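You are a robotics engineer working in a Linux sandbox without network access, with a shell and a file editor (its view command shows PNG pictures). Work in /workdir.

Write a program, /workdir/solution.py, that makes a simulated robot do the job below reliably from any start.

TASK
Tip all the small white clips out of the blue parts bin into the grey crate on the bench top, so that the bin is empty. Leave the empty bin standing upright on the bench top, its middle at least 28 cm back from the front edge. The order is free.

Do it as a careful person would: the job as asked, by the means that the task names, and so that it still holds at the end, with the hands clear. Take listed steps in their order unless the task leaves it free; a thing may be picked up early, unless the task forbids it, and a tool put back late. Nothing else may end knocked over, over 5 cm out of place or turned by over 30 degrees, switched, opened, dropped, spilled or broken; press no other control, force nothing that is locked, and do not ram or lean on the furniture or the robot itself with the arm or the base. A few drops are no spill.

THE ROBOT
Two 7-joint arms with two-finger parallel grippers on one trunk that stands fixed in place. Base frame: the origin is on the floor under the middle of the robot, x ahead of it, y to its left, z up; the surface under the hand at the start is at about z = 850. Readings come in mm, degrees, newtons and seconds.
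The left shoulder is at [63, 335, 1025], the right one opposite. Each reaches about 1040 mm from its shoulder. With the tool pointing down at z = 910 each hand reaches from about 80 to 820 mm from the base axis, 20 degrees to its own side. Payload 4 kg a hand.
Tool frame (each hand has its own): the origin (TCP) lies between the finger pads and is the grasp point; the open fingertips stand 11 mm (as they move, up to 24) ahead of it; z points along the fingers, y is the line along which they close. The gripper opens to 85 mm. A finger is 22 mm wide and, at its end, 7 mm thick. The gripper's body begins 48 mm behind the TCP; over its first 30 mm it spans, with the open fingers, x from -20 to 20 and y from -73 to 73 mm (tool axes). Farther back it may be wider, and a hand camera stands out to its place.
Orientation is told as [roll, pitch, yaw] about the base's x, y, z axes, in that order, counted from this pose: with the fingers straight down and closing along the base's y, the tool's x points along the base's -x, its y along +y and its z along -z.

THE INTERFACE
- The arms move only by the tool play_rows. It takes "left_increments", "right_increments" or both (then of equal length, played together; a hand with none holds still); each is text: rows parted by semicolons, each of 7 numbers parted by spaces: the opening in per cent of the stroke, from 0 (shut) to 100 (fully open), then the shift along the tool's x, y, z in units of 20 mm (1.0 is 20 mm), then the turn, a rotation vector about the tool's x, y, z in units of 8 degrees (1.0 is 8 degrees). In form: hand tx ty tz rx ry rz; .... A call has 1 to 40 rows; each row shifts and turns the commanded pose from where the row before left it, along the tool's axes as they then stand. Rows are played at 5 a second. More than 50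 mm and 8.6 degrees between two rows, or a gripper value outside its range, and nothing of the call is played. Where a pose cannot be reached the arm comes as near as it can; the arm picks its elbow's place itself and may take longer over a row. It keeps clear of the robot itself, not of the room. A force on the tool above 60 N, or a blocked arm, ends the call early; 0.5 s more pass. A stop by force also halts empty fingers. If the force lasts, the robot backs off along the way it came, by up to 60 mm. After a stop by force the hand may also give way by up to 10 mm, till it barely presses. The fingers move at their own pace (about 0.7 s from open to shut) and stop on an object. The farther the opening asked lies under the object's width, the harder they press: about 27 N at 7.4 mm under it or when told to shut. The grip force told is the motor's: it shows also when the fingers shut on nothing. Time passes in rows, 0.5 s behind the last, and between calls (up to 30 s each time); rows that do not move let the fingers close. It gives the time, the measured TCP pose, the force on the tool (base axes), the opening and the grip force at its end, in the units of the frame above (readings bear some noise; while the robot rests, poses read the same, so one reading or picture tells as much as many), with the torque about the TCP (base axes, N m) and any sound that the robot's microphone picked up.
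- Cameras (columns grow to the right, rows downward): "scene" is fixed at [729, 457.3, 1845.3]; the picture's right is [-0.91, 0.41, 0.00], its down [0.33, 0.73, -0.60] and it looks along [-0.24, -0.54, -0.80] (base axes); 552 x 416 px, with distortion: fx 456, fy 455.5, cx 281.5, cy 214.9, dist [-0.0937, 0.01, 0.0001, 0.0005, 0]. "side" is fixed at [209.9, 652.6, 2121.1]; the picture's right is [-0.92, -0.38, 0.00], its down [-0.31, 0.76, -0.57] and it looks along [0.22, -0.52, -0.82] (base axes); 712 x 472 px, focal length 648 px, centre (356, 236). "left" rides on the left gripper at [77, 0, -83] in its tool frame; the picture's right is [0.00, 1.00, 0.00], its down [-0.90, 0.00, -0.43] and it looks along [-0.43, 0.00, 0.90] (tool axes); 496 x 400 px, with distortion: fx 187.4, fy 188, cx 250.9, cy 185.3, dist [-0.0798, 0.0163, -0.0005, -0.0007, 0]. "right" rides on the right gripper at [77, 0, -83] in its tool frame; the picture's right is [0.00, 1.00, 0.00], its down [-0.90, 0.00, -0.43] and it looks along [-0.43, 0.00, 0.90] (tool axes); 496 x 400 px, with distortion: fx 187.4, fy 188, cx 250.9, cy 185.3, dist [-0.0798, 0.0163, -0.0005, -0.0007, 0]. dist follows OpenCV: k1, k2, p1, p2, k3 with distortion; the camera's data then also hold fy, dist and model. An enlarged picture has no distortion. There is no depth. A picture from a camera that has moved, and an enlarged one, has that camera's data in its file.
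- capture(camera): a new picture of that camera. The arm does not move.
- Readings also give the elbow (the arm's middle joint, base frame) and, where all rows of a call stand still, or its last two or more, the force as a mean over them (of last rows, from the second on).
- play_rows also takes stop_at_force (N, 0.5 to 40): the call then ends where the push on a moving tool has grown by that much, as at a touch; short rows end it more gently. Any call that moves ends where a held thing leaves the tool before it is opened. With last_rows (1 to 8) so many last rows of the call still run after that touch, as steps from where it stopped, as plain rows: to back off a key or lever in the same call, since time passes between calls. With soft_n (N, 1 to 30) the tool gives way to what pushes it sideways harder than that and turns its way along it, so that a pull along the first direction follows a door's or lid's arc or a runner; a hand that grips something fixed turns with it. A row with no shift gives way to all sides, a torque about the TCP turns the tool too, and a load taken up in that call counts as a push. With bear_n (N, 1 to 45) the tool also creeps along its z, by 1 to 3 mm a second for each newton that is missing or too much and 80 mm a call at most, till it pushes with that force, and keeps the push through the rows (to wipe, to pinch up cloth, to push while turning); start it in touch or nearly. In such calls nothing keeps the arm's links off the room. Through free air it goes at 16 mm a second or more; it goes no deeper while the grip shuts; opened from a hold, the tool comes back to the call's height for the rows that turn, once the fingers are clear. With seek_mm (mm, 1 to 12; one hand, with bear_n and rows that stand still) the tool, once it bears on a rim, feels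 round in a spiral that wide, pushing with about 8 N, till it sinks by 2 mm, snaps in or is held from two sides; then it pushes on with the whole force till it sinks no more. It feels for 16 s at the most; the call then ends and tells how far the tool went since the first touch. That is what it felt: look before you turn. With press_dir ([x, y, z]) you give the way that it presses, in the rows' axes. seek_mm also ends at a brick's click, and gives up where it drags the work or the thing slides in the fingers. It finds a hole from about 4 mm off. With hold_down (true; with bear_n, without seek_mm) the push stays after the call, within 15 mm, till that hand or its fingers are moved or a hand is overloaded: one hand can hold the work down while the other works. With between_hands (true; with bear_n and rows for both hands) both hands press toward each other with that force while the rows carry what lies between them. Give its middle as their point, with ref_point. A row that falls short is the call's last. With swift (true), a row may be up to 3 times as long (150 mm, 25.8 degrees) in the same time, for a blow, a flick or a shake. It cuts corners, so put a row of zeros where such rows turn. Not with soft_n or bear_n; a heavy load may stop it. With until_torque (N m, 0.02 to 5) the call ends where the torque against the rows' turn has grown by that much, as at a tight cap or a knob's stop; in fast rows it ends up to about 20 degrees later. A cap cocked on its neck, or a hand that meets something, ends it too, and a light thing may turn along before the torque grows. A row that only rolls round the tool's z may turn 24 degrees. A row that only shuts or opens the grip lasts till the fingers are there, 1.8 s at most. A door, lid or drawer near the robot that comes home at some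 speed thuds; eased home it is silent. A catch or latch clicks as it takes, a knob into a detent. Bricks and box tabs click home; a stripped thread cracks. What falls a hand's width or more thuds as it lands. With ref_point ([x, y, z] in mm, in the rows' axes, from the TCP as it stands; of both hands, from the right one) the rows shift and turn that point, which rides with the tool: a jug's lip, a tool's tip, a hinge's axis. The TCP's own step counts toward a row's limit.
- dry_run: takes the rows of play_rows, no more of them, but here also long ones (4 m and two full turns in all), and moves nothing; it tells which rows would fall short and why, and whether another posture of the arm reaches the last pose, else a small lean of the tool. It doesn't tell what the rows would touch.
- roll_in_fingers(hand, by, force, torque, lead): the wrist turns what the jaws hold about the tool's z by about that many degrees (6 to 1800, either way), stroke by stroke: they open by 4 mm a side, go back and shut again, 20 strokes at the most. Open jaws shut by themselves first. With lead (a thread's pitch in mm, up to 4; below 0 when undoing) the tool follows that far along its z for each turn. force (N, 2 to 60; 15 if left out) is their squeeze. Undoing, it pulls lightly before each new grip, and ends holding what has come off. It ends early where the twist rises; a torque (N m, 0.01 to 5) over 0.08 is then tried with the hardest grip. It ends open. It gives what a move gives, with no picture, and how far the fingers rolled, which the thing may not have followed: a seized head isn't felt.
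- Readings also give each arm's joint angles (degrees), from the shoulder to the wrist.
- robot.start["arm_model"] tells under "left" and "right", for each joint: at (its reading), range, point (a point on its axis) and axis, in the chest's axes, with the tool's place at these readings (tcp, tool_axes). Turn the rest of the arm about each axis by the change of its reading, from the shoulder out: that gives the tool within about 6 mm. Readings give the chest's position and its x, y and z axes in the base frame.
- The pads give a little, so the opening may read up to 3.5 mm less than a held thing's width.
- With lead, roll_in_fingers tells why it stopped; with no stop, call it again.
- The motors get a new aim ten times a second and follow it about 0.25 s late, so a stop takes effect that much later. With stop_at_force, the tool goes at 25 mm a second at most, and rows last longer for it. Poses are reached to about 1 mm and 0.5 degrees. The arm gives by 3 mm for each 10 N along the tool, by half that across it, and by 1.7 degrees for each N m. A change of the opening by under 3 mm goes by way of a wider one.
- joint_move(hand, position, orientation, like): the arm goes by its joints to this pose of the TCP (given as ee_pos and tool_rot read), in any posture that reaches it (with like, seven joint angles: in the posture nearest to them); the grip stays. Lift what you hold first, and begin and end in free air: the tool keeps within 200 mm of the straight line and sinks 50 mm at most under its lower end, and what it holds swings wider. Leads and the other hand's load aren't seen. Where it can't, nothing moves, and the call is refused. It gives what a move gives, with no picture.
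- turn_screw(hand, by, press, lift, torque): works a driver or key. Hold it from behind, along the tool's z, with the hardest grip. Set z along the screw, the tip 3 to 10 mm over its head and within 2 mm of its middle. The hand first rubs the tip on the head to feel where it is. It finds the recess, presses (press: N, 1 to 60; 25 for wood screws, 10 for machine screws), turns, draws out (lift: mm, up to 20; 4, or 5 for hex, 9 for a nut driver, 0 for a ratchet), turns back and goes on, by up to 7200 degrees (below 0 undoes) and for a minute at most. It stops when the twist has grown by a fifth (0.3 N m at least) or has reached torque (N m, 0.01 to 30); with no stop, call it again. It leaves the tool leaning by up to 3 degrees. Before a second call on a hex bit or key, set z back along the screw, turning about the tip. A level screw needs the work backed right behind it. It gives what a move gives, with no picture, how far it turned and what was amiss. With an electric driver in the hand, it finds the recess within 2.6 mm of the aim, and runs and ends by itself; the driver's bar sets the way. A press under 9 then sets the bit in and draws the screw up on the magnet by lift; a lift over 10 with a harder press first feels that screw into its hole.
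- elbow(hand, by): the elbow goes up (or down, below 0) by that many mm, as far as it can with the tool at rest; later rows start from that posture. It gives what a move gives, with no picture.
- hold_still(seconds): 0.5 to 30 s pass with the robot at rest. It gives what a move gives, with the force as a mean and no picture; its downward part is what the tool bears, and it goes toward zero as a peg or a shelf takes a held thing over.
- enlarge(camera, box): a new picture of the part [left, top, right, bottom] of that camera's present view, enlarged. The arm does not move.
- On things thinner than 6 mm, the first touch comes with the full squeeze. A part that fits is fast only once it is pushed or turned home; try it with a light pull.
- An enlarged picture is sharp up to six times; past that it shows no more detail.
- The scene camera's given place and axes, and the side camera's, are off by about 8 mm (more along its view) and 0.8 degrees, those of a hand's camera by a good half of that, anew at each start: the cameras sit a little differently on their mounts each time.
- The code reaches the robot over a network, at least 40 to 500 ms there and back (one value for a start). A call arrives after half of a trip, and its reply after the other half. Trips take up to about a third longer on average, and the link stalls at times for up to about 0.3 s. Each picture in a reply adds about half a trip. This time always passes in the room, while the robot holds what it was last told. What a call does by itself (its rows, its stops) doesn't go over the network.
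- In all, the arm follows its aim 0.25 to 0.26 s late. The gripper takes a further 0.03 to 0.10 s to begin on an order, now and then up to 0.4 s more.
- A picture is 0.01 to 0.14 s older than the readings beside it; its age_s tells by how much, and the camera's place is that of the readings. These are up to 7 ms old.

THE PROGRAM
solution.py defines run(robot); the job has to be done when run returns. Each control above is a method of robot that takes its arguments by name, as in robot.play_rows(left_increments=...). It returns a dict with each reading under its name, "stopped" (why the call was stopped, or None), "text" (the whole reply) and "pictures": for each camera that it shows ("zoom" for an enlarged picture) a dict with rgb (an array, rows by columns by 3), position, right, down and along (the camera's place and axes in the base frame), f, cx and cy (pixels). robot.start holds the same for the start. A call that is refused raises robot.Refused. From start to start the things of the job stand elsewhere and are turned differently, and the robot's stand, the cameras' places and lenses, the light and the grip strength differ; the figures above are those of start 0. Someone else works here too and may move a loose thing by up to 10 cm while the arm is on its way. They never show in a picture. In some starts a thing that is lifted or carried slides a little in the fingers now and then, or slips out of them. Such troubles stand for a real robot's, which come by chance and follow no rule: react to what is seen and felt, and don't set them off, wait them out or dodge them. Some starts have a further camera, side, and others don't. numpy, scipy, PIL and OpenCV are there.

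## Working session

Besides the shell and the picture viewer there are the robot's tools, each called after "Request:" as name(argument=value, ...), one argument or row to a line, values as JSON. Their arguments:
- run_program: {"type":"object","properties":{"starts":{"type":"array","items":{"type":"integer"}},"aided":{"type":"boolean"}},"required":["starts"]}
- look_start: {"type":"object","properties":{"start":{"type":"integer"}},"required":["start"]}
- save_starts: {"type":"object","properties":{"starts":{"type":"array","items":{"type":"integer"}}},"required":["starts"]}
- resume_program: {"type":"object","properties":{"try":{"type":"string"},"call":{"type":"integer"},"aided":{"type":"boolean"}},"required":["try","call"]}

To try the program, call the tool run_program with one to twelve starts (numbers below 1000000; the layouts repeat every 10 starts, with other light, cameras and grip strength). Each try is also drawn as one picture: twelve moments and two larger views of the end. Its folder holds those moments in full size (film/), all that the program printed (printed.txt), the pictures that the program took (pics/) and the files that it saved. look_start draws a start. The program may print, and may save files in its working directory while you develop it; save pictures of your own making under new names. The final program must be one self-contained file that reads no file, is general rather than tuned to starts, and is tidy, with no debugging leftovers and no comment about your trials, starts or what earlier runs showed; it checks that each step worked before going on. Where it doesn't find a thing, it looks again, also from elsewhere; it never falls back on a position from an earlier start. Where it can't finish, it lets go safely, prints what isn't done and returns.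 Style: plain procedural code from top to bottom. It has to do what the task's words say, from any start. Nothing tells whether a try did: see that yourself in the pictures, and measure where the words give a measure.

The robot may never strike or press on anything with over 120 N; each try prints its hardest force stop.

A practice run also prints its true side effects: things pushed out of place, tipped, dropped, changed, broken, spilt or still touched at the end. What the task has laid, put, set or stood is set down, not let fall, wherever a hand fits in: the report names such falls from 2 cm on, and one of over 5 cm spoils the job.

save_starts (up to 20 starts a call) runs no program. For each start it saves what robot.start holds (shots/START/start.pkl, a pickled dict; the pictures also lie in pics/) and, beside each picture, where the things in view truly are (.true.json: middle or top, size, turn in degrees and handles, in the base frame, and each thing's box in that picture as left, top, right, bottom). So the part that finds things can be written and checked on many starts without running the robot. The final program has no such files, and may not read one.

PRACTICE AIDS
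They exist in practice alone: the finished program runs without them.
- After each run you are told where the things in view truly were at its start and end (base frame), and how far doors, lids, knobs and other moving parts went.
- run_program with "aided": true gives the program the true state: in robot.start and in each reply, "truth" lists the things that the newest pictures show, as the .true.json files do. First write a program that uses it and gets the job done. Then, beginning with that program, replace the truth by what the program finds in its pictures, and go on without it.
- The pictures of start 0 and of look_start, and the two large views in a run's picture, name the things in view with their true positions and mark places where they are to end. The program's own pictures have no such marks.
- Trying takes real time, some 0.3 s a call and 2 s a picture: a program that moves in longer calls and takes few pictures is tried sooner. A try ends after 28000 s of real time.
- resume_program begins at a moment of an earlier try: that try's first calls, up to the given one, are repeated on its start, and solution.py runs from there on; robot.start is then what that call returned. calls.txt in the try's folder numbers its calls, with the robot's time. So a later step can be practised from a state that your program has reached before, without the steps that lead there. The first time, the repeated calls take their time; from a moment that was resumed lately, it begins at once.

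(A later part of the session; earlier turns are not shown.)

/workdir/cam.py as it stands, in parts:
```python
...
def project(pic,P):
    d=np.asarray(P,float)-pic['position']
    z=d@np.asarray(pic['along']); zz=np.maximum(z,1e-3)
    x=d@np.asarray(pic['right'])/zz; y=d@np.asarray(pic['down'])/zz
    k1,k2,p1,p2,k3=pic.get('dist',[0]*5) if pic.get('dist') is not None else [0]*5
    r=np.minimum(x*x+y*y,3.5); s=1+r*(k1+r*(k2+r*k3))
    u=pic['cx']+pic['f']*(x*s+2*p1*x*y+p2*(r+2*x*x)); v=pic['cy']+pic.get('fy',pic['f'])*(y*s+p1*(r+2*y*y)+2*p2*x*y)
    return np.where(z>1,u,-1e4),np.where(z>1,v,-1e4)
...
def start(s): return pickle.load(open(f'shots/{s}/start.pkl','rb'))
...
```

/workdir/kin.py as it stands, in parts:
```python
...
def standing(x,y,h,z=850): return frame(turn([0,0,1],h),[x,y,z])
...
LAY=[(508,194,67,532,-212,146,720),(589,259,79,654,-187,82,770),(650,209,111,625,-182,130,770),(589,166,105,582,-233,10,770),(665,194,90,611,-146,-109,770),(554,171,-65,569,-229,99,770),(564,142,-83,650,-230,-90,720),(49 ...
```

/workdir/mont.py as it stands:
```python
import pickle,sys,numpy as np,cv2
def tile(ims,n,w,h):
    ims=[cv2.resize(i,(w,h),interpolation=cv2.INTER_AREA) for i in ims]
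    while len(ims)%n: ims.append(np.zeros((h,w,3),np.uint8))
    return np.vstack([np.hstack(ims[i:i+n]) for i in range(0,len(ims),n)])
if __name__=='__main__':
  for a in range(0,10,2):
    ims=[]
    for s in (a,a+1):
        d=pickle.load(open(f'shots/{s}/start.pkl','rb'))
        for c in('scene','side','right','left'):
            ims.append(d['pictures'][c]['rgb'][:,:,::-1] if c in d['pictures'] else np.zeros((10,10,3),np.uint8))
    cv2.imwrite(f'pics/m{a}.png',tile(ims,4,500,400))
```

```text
down 49.7 bin [617. 299. 927.] tilt 7 rel [ -8. -72.  35.] h [-121.  -72.   18.] [[701.0, -79.0]] Fz -0.9 w 3.0 32.7 [  3.  34. -12.  76.   8.  70.  18.] stopped in row 4 (left hand): the force on the tool changed by as much as was asked; the commanded pose now lies on the row's line, as far along as the tool got 
off 52.3 bin [618. 298. 912.] tilt 0 rel [ -4. -70. 128.] h [-119.  -71.  124.] [[701.0, -79.0]] Fz -0.6 w 42.8 0.1 [  3.  32. -12.  65.   6.  84.  19.]  
clips 9 [[87.0, 7.0], [2.0, 104.0], [38.0, 31.0], [178.0, 85.0], [149.0, 51.0], [117.0, -28.0], [92.0, -11.0], [-9.0, 58.0], [96.0, -54.0]]

start 9: the program ran to its end; ended at 27 s after 12 calls; force stops 0; side effects: none; picture: runs/004_start9/film.png
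truly, at the start (base frame, mm): clips bin middle [668.0, 66.0, 912.0], turned 67.0 degrees; grey crate middle [528.0, -262.0, 910.0], turned -7.0 degrees; white trim clip middle [735.0, -30.0, 861.0], turned 36.0 degrees; white trim clip middle [735.0, 6.0, 861.0], turned -147.0 degrees; white trim clip middle [701.0, -15.0, 861.0], turned -49.0 degrees; white trim clip middle [706.0, 24.0, 861.0], turned 60.0 degrees; white trim clip middle [721.0, -11.0, 861.0], turned 177.0 degrees; white trim clip middle [754.0, 46.0, 861.0], turned 165.0 degrees; white trim clip middle [676.0, 11.0, 861.0], turned -168.0 degrees; white trim clip middle [718.0, 48.0, 861.0], turned -125.0 degrees; white trim clip middle [733.0, 25.0, 861.0], turned -46.0 degrees; checking bench top [720.0, 70.0, 850.0], turned -90.0 degrees
truly, at the end (base frame, mm): clips bin middle [664.0, 57.0, 912.0], turned 67.0 degrees; grey crate middle [528.0, -262.0, 910.0], turned -7.0 degrees; white trim clip middle [748.0, -12.0, 861.0], turned 148.0 degrees; white trim clip middle [747.0, 43.0, 861.0], turned -47.0 degrees; white trim clip middle [703.0, 26.0, 861.0], turned -149.0 degrees; white trim clip middle [728.0, 60.0, 861.0], turned -160.0 degrees; white trim clip middle [737.0, 16.0, 861.0], turned 175.0 degrees; white trim clip middle [762.0, 70.0, 861.0], turned -120.0 degrees; white trim clip middle [671.0, 57.0, 861.0], turned -7.0 degrees; white trim clip middle [749.0, 80.0, 861.0], turned -8.0 degrees; white trim clip middle [735.0, 49.0, 861.0], turned -68.0 degrees; checking bench top [720.0, 70.0, 850.0], turned -90.0 degrees; green colour chip middle [840.0, 8.0, 1309.0], turned -90.0 degrees; yellow colour chip middle [840.0, -70.0, 1309.0], turned -89.0 degrees; white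 colour chip middle [840.0, 86.0, 1309.0], turned -91.0 degrees; orange colour chip middle [840.0, -148.0, 1309.0], turned -88.0 degrees
start 0.0 bin [668.  66. 912.] tilt 0 rel [-298.   -5.  319.] h [-404.  -50.  316.] [[528.0, -262.0]] Fz 1.3 w 85.2 0.1 [ 37.  15.  -5.  55.   1. 110. 139.]  
parked 2.7 bin [668.  66. 912.] tilt 0 rel [-298.   -5.  319.] h [-404.  -50.  316.] [[528.0, -262.0]] Fz 1.0 w 85.2 0.1 [ 37.  15.  -5.  54.   1. 110. 139.]  ['right hand out of reach, approached as far as the arm can:row 10 (row 10: joint 6, 7 at its end (1 is at the shoulder); short by 30.0 mm and 0.0 degrees)']
plan (-90, 1, 40, 75, -120, -32, 112) 3.5779385575056004 [ -4.  41. -66.  85.  71.  51. -57.] [  12.   95. -112.   31.    8.   78.  -34.]
pre 13.7 bin [668.  66. 912.] tilt 0 rel [-95. -73. 114.] h [ -5. -73. 184.] [[528.0, -262.0]] Fz 0.3 w 85.2 0.2 [ -3.  39. -63.  84.  66.  50. -54.]  
at 20.4 bin [668.  66. 912.] tilt 0 rel [-30. -73.  35.] h [ 59. -73. 106.] [[528.0, -262.0]] Fz -0.5 w 42.3 0.1 [  1.  43. -54.  94.  81.  40. -70.]  
shut 21.7 bin [668.  66. 913.] tilt 0 rel [-32. -73.  38.] h [ 57. -73. 111.] [[528.0, -262.0]] Fz -0.2 w 3.3 30.4 [  1.  43. -54.  94.  82.  40. -71.]  
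lift 23.0 bin [667.  62. 933.] tilt 3 rel [-33. -71.  40.] h [ 57. -71. 112.] [[528.0, -262.0]] Fz -3.3 w 3.3 30.6 [ -1.  42. -57.  92.  76.  41. -65.]  
seg0 25.1 bin [664.  57. 912.] tilt 0 rel [-96. -62. 117.] h [ -6. -62. 187.] [[528.0, -262.0]] Fz -0.1 w 0.3 26.9 [ -3.  38. -64.  84.  66.  50. -53.] stopped in row 5 (left hand): the held thing left the tool; the commanded pose is now the measured one 
LOST time: 25.1
left_ee_pos: [638.5, 0.4, 1062.5]
left_tool_rot: [-0.2, 39.8, 156.7]
left_contact_force: [-1.3, 0.1, -0.1]
left_torque: [-0.01, 0.0, 0.01]
left_gripper_width: 0.3
left_grip_force: 26.9
left_joint angles: [-3.1, 38.4, -63.5, 84.0, 66.1, 50.4, -53.0]
left_elbow: [316.7, 354.3, 1358.0]
right_ee_pos: [302.5, -461.5, 1251.9]
right_tool_rot: [0.0, -0.4, 0.0]
right_contact_force: [-0.3, 0.6, -1.0]
right_torque: [0.03, 0.02, 0.02]
right_gripper_width: 85.3
right_grip_force: 0.1
right_joint angles: [74.6, -23.7, 60.7, 72.2, 23.4, 117.4, 175.3]
right_elbow: [24.8, -492.4, 1412.4]
left joints allow a turn about the tool's z of: [230.0, -210.0]
chest position: [0.0, 0.0, 1024.8]
chest axes: [[1.0, 0.0, 0.0], [0.0, 1.0, 0.0], [0.0, 0.0, 1.0]]
stopped in row 5 (left hand): the held thing left the tool; the commanded pose is now the measured one
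lost 27.0 bin [664.  57. 912.] tilt 0 rel [-96. -62. 117.] h [ -6. -62. 187.] [[528.0, -262.0]] Fz -0.7 w 0.3 26.9 [ -3.  38. -64.  84.  66.  50. -53.]

start 10: the program ran to its end; ended at 53 s after 25 calls; force stops 0; side effects: none; picture: runs/004_start10/film.png
truly, at the start (base frame, mm): clips bin middle [508.0, 194.0, 912.0], turned 67.0 degrees; grey crate middle [532.0, -212.0, 910.0], turned 146.0 degrees; white trim clip middle [575.0, 98.0, 861.0], turned 36.0 degrees; white trim clip middle [575.0, 134.0, 861.0], turned -147.0 degrees; white trim clip middle [541.0, 113.0, 861.0], turned -49.0 degrees; white trim clip middle [546.0, 152.0, 861.0], turned 60.0 degrees; white trim clip middle [561.0, 117.0, 861.0], turned 177.0 degrees; white trim clip middle [594.0, 174.0, 861.0], turned 165.0 degrees; white trim clip middle [516.0, 140.0, 861.0], turned -168.0 degrees; white trim clip middle [558.0, 176.0, 861.0], turned -125.0 degrees; white trim clip middle [573.0, 153.0, 861.0], turned -46.0 degrees; checking bench top [720.0, 20.0, 850.0], turned -90.0 degrees
truly, at the end (base frame, mm): clips bin middle [507.0, 193.0, 912.0], turned 67.0 degrees; grey crate middle [532.0, -212.0, 910.0], turned 146.0 degrees; white trim clip middle [506.0, -229.0, 861.0], turned 92.0 degrees; white trim clip middle [486.0, -250.0, 865.0], turned 69.0 degrees; white trim clip middle [576.0, -266.0, 861.0], turned -111.0 degrees; white trim clip middle [505.0, -266.0, 865.0], turned 176.0 degrees; white trim clip middle [462.0, -206.0, 865.0], turned 46.0 degrees; white trim clip middle [557.0, -148.0, 865.0], turned 62.0 degrees; white trim clip middle [578.0, -129.0, 865.0], turned -132.0 degrees; white trim clip middle [580.0,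 -151.0, 861.0], turned 173.0 degrees; white trim clip middle [523.0, -203.0, 861.0], turned 80.0 degrees; checking bench top [720.0, 20.0, 850.0], turned -90.0 degrees; batch card middle [570.0, 490.0, 850.0], turned -86.0 degrees; marker pen middle [850.0, 250.0, 859.0], turned -10.0 degrees; ink pad middle [820.0, 370.0, 858.0], turned -90.0 degrees
84.] tilt 2 rel [-13. -72.  36.] h [ 95. -72.  74.] [[532.0, -212.0]] Fz -3.0 w 2.8 37.7 [-16.  17. -54. 102.  24.  50. -25.]  
seg1 26.2 bin [ 472.   65. 1058.] tilt 22 rel [-12. -72.  36.] h [ 95. -72.  74.] [[532.0, -212.0]] Fz -4.6 w 2.8 37.5 [-12.  23. -60.  81.   8.  66. -22.]  
seg2 28.4 bin [ 440.  -49. 1109.] tilt 41 rel [-13. -72.  36.] h [ 95. -71.  74.] [[532.0, -212.0]] Fz -3.5 w 2.8 37.6 [ -4.  33. -64.  66.  -1.  72. -27.]  
seg3 29.9 bin [ 422. -157. 1097.] tilt 62 rel [-13. -72.  36.] h [ 96. -71.  74.] [[532.0, -212.0]] Fz -4.5 w 2.8 37.3 [  2.  47. -68.  62.  -8.  65. -27.]  
seg4 31.6 bin [ 417. -227. 1114.] tilt 81 rel [-13. -72.  35.] h [ 95. -72.  73.] [[532.0, -212.0]] Fz -3.9 w 2.8 37.8 [  6.  60. -72.  55. -16.  63. -23.]  
seg5 33.8 bin [ 444. -203. 1095.] tilt 101 rel [-13. -73.  35.] h [ 95. -72.  72.] [[532.0, -212.0]] Fz -4.4 w 3.2 38.1 [  2.  76. -78.  52. -23.  70. -15.]  
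seg6 36.0 bin [ 473. -178. 1074.] tilt 121 rel [-13. -72.  35.] h [ 96. -72.  73.] [[532.0, -212.0]] Fz -3.4 w 3.2 37.9 [  0.  92. -84.  50. -29.  73. -11.]  ['heard:thud, thud, thud, thud']
seg7 38.0 bin [ 431. -216. 1105.] tilt 91 rel [-13. -72.  35.] h [ 95. -73.  72.] [[532.0, -212.0]] Fz -3.6 w 3.2 38.1 [  3.  68. -76.  54. -20.  66. -18.]  
seg8 40.2 bin [ 426. -131. 1103.] tilt 56 rel [-13. -72.  35.] h [ 96. -71.  73.] [[532.0, -212.0]] Fz -3.5 w 2.8 37.7 [  1.  43. -66.  62.  -6.  67. -27.]  
seg9 43.0 bin [ 469.   67. 1058.] tilt 22 rel [-13. -72.  36.] h [ 95. -72.  73.] [[532.0, -212.0]] Fz -2.8 w 2.8 37.4 [-13.  23. -61.  82.   7.  66. -22.]  
seg10 45.8 bin [509. 192. 933.] tilt 2 rel [-13. -72.  36.] h [ 96. -72.  73.] [[532.0, -212.0]] Fz -3.7 w 2.8 38.2 [-11.  20. -48. 109.  29.  41. -30.]  
seg11 46.5 bin [507. 194. 935.] tilt 2 rel [-13. -72.  36.] h [ 95. -72.  74.] [[532.0, -212.0]] Fz -2.6 w 2.8 37.1 [-11.  20. -49. 109.  29.  41. -30.]  
down 49.2 bin [507. 194. 913.] tilt 0 rel [-13. -73.  35.] h [ 95. -72.  73.] [[532.0, -212.0]] Fz -1.5 w 2.8 37.8 [ -8.  21. -46. 111.  32.  38. -33.] stopped in row 11 (left hand): the force on the tool changed by as much as was asked; the commanded pose now lies on the row's line, as far along as the tool got 
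off 51.8 bin [507. 193. 912.] tilt 0 rel [-47. -72. 127.] h [ 61. -74. 163.] [[532.0, -212.0]] Fz -0.2 w 42.9 0.1 [-17.  15. -53.  99.  19.  53. -20.]  
clips 9 [[12.0, 29.0], [17.0, 57.0], [-67.0, 20.0], [-8.0, 60.0], [61.0, 34.0], [15.0, -67.0], [8.0, -95.0], [-6.0, -77.0], [12.0, -2.0]]
```

```bash
cd /workdir; head -8 runs/004_start1/printed.txt | cut -c1-250; tail -6 runs/004_start1/calls.txt; grep -c MOVED runs/004*/printed.txt | tr '\n' ' '; grep -h '^plan' runs/004*/printed.txt | cut -c1-60; ls runs/004_start1/film
```

```text
start 0.0 bin [589. 259. 912.] tilt 0 rel [-269.   61.  319.] h [-382.   40.  316.] [[654.0, -187.0]] Fz -0.4 w 85.1 0.0 [ 40.  -2.  13.  74.   0. 108. 153.]  
parked 3.6 bin [589. 259. 912.] tilt 0 rel [-269.   61.  319.] h [-382.   40.  316.] [[654.0, -187.0]] Fz -0.2 w 85.1 0.0 [ 40.  -2.  13.  74.   0. 108. 153.]  ['right hand out of reach, approached as far as the arm can:row 11 (row 11: joint 6, 7 at 
plan (-90, 1, 20, 75, -90, 5, 119) 4.611097664611405 [-15.  24. -47.  89.  27.  57. -27.] [ -10.   99. -102.   71.  -18.   33.   -3.]
pre 14.4 bin [589. 259. 912.] tilt 0 rel [-46. -73. 128.] h [ 63. -74. 165.] [[654.0, -187.0]] Fz -0.6 w 85.1 0.1 [-14.  23. -44.  87.  25.  58. -24.]  
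at 23.6 bin [589. 259. 912.] tilt 0 rel [-12. -75.  34.] h [ 97. -75.  70.] [[654.0, -187.0]] Fz 0.6 w 42.7 0.1 [-10.  29. -39.  99.  33.  42. -33.]  
shut 25.3 bin [589. 259. 913.] tilt 0 rel [-12. -72.  34.] h [ 97. -73.  72.] [[654.0, -187.0]] Fz 1.4 w 3.1 19.5 [-10.  28. -39.  99.  33.  42. -33.]  
lift 27.1 bin [591. 257. 932.] tilt 3 rel [-12. -72.  37.] h [ 96. -71.  74.] [[654.0, -187.0]] Fz -4.2 w 2.9 18.8 [-13.  27. -41.  97.  30.  45. -29.]  
seg0 28.8 bin [587. 255. 980.] tilt 2 rel [-13. -71.  37.] h [ 96. -72.  74.] [[654.0, -187.0]] Fz -3.8 w 2.9 18.5 [-12.  24. -42.  91.  27.  53. -27.]  
20 57.7 s play_rows
21 60.8 s play_rows
22 62.5 s play_rows
23 64.3 s play_rows
24 64.9 s capture
25 66.7 s hold_still
runs/004_start1/printed.txt:0 runs/004_start10/printed.txt:0 runs/004_start2/printed.txt:0 runs/004_start3/printed.txt:0 runs/004_start4/printed.txt:0 runs/004_start5/printed.txt:0 runs/004_start6/printed.txt:0 runs/004_start7/printed.txt:0 runs/004_start8/printed.txt:0 runs/004_start9/printed.txt:0 plan (-90, 1, 20, 75, -90, 5, 119) 4.611097664611405 [-15.  
plan (-90, 1, 20, 75, -120, -13, 145) 2.4621419797472157 [-1
plan (180, 1, 40, 0, -90, 25, 71) 6.004351501982834 [-50.  4
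plan (180, 1, 0, 45, -105, 15, 88) 7.236081059433285 [ 10.  
plan (-90, 1, 20, 75, -105, -21, 119) 4.038675727974534 [ 16
plan (90, -1, 0, -45, 0, 20, 101) 5.07343472790877 [ 15.  39
plan (90, 1, 0, -45, -105, -67, 103) 4.592333904108951 [ 39.
plan (90, 1, 0, -75, -105, -6, 120) 6.073362704897548 [-12. 
plan (90, 1, 0, -45, -90, -11, 103) 6.640732220487333 [  2. 
plan (-90, 1, 40, 75, -120, -32, 112) 3.5779385575056004 [ -
00_0s.png
01_14s.png
02_24s.png
03_29s.png
04_34s.png
05_42s.png
06_42s.png
07_47s.png
08_53s.png
09_61s.png
10_67s.png
11_67s.png
```

View /workdir/runs/004_start1/film.png

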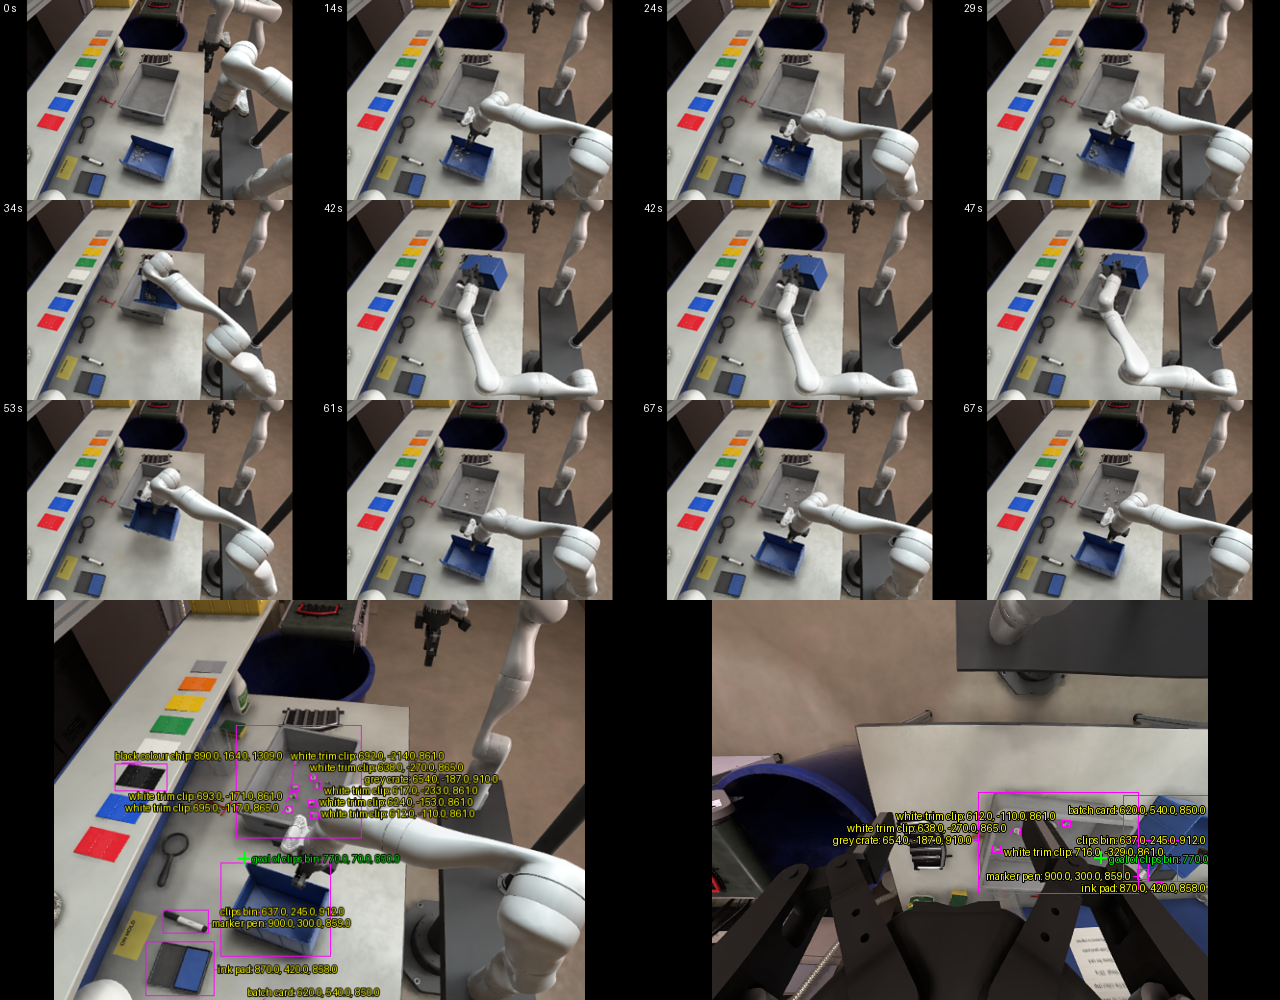

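Request:
save_starts(
  starts=[20,21,22,23,24,25,26,27,28,29,30,31,32,33,34,35,36,37,38,39],
)

```text
shots/20: start.pkl, pics/000_scene.true.json, pics/000_right.true.json, pics/000_left.true.json, pics/000_side.true.json
shots/21: start.pkl, pics/000_scene.true.json, pics/000_right.true.json, pics/000_left.true.json, pics/000_side.true.json
shots/22: start.pkl, pics/000_scene.true.json, pics/000_right.true.json, pics/000_left.true.json, pics/000_side.true.json
shots/23: start.pkl, pics/000_scene.true.json, pics/000_right.true.json, pics/000_left.true.json, pics/000_side.true.json
shots/24: start.pkl, pics/000_scene.true.json, pics/000_right.true.json, pics/000_left.true.json, pics/000_side.true.json
shots/25: start.pkl, pics/000_scene.true.json, pics/000_right.true.json, pics/000_left.true.json, pics/000_side.true.json
shots/26: start.pkl, pics/000_scene.true.json, pics/000_right.true.json, pics/000_left.true.json, pics/000_side.true.json
shots/27: start.pkl, pics/000_scene.true.json, pics/000_right.true.json, pics/000_left.true.json, pics/000_side.true.json
shots/28: start.pkl, pics/000_scene.true.json, pics/000_right.true.json, pics/000_left.true.json, pics/000_side.true.json
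shots/29: start.pkl, pics/000_scene.true.json, pics/000_right.true.json, pics/000_left.true.json, pics/000_side.true.json
shots/30: start.pkl, pics/000_scene.true.json, pics/000_right.true.json, pics/000_left.true.json, pics/000_side.true.json
shots/31: start.pkl, pics/000_scene.true.json, pics/000_right.true.json, pics/000_left.true.json, pics/000_side.true.json
shots/32: start.pkl, pics/000_scene.true.json, pics/000_right.true.json, pics/000_left.true.json, pics/000_side.true.json
shots/33: start.pkl, pics/000_scene.true.json, pics/000_right.true.json, pics/000_left.true.json, pics/000_side.true.json
shots/34: start.pkl, pics/000_scene.true.json, pics/000_right.true.json, pics/000_left.true.json, pics/000_side.true.json
shots/35: start.pkl, pics/000_scene.true.json, pics/000_right.true.json, pics/000_left.true.json, pics/000_side.true.json
shots/36: start.pkl, pics/000_scene.true.json, pics/000_right.true.json, pics/000_left.true.json, pics/000_side.true.json
shots/37: start.pkl, pics/000_scene.true.json, pics/000_right.true.json, pics/000_left.true.json, pics/000_side.true.json
shots/38: start.pkl, pics/000_scene.true.json, pics/000_right.true.json, pics/000_left.true.json, pics/000_side.true.json
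shots/39: start.pkl, pics/000_scene.true.json, pics/000_right.true.json, pics/000_left.true.json, pics/000_side.true.json
```

```bash
cd /workdir; python3 - <<'E'
from cam import *
from kin import *
from mont import tile
ims=[]
for s in (0,4,5,7):
    d=start(s); L=LAY[s%10]; K=standing(*L[3:6])
    for c in('right','left','scene'):
        X,Y=np.meshgrid(np.arange(-250,250.),np.arange(-200,200.)); P=np.stack([X,Y,X*0+120],-1)@K[:3,:3].T+K[:3,3]
        p=d['pictures'][c]; u,v=project(p,P); im=cv2.remap(p['rgb'],u.astype('f'),v.astype('f'),cv2.INTER_LINEAR)[:,:,::-1].copy()
        for x in(50,450): im[::6,x]=(0,0,255)
        for y in(50,350): im[y,::6]=(0,0,255)
        ims.append(im)
cv2.imwrite('pics/o.png',tile(ims,4,440,352))
ims=[]
for s in range(1,40,3):
    p=start(s)['pictures']['left']; a=p['rgb'].astype('f'); b=(a[...,2]-a[...,0])/(a[...,2]+a[...,0]+10)
    ims.append(p['rgb'][:,:,::-1]); ims.append(cv2.applyColorMap(np.clip((b+.2)*320,0,255).astype('u1'),cv2.COLORMAP_JET))
cv2.imwrite('pics/z.png',tile(ims[:24],6,310,250))
print([ (s,list(start(s)['pictures'])) for s in range(40) if len(start(s)['pictures'])!=4])
E
```

```text
[]
```

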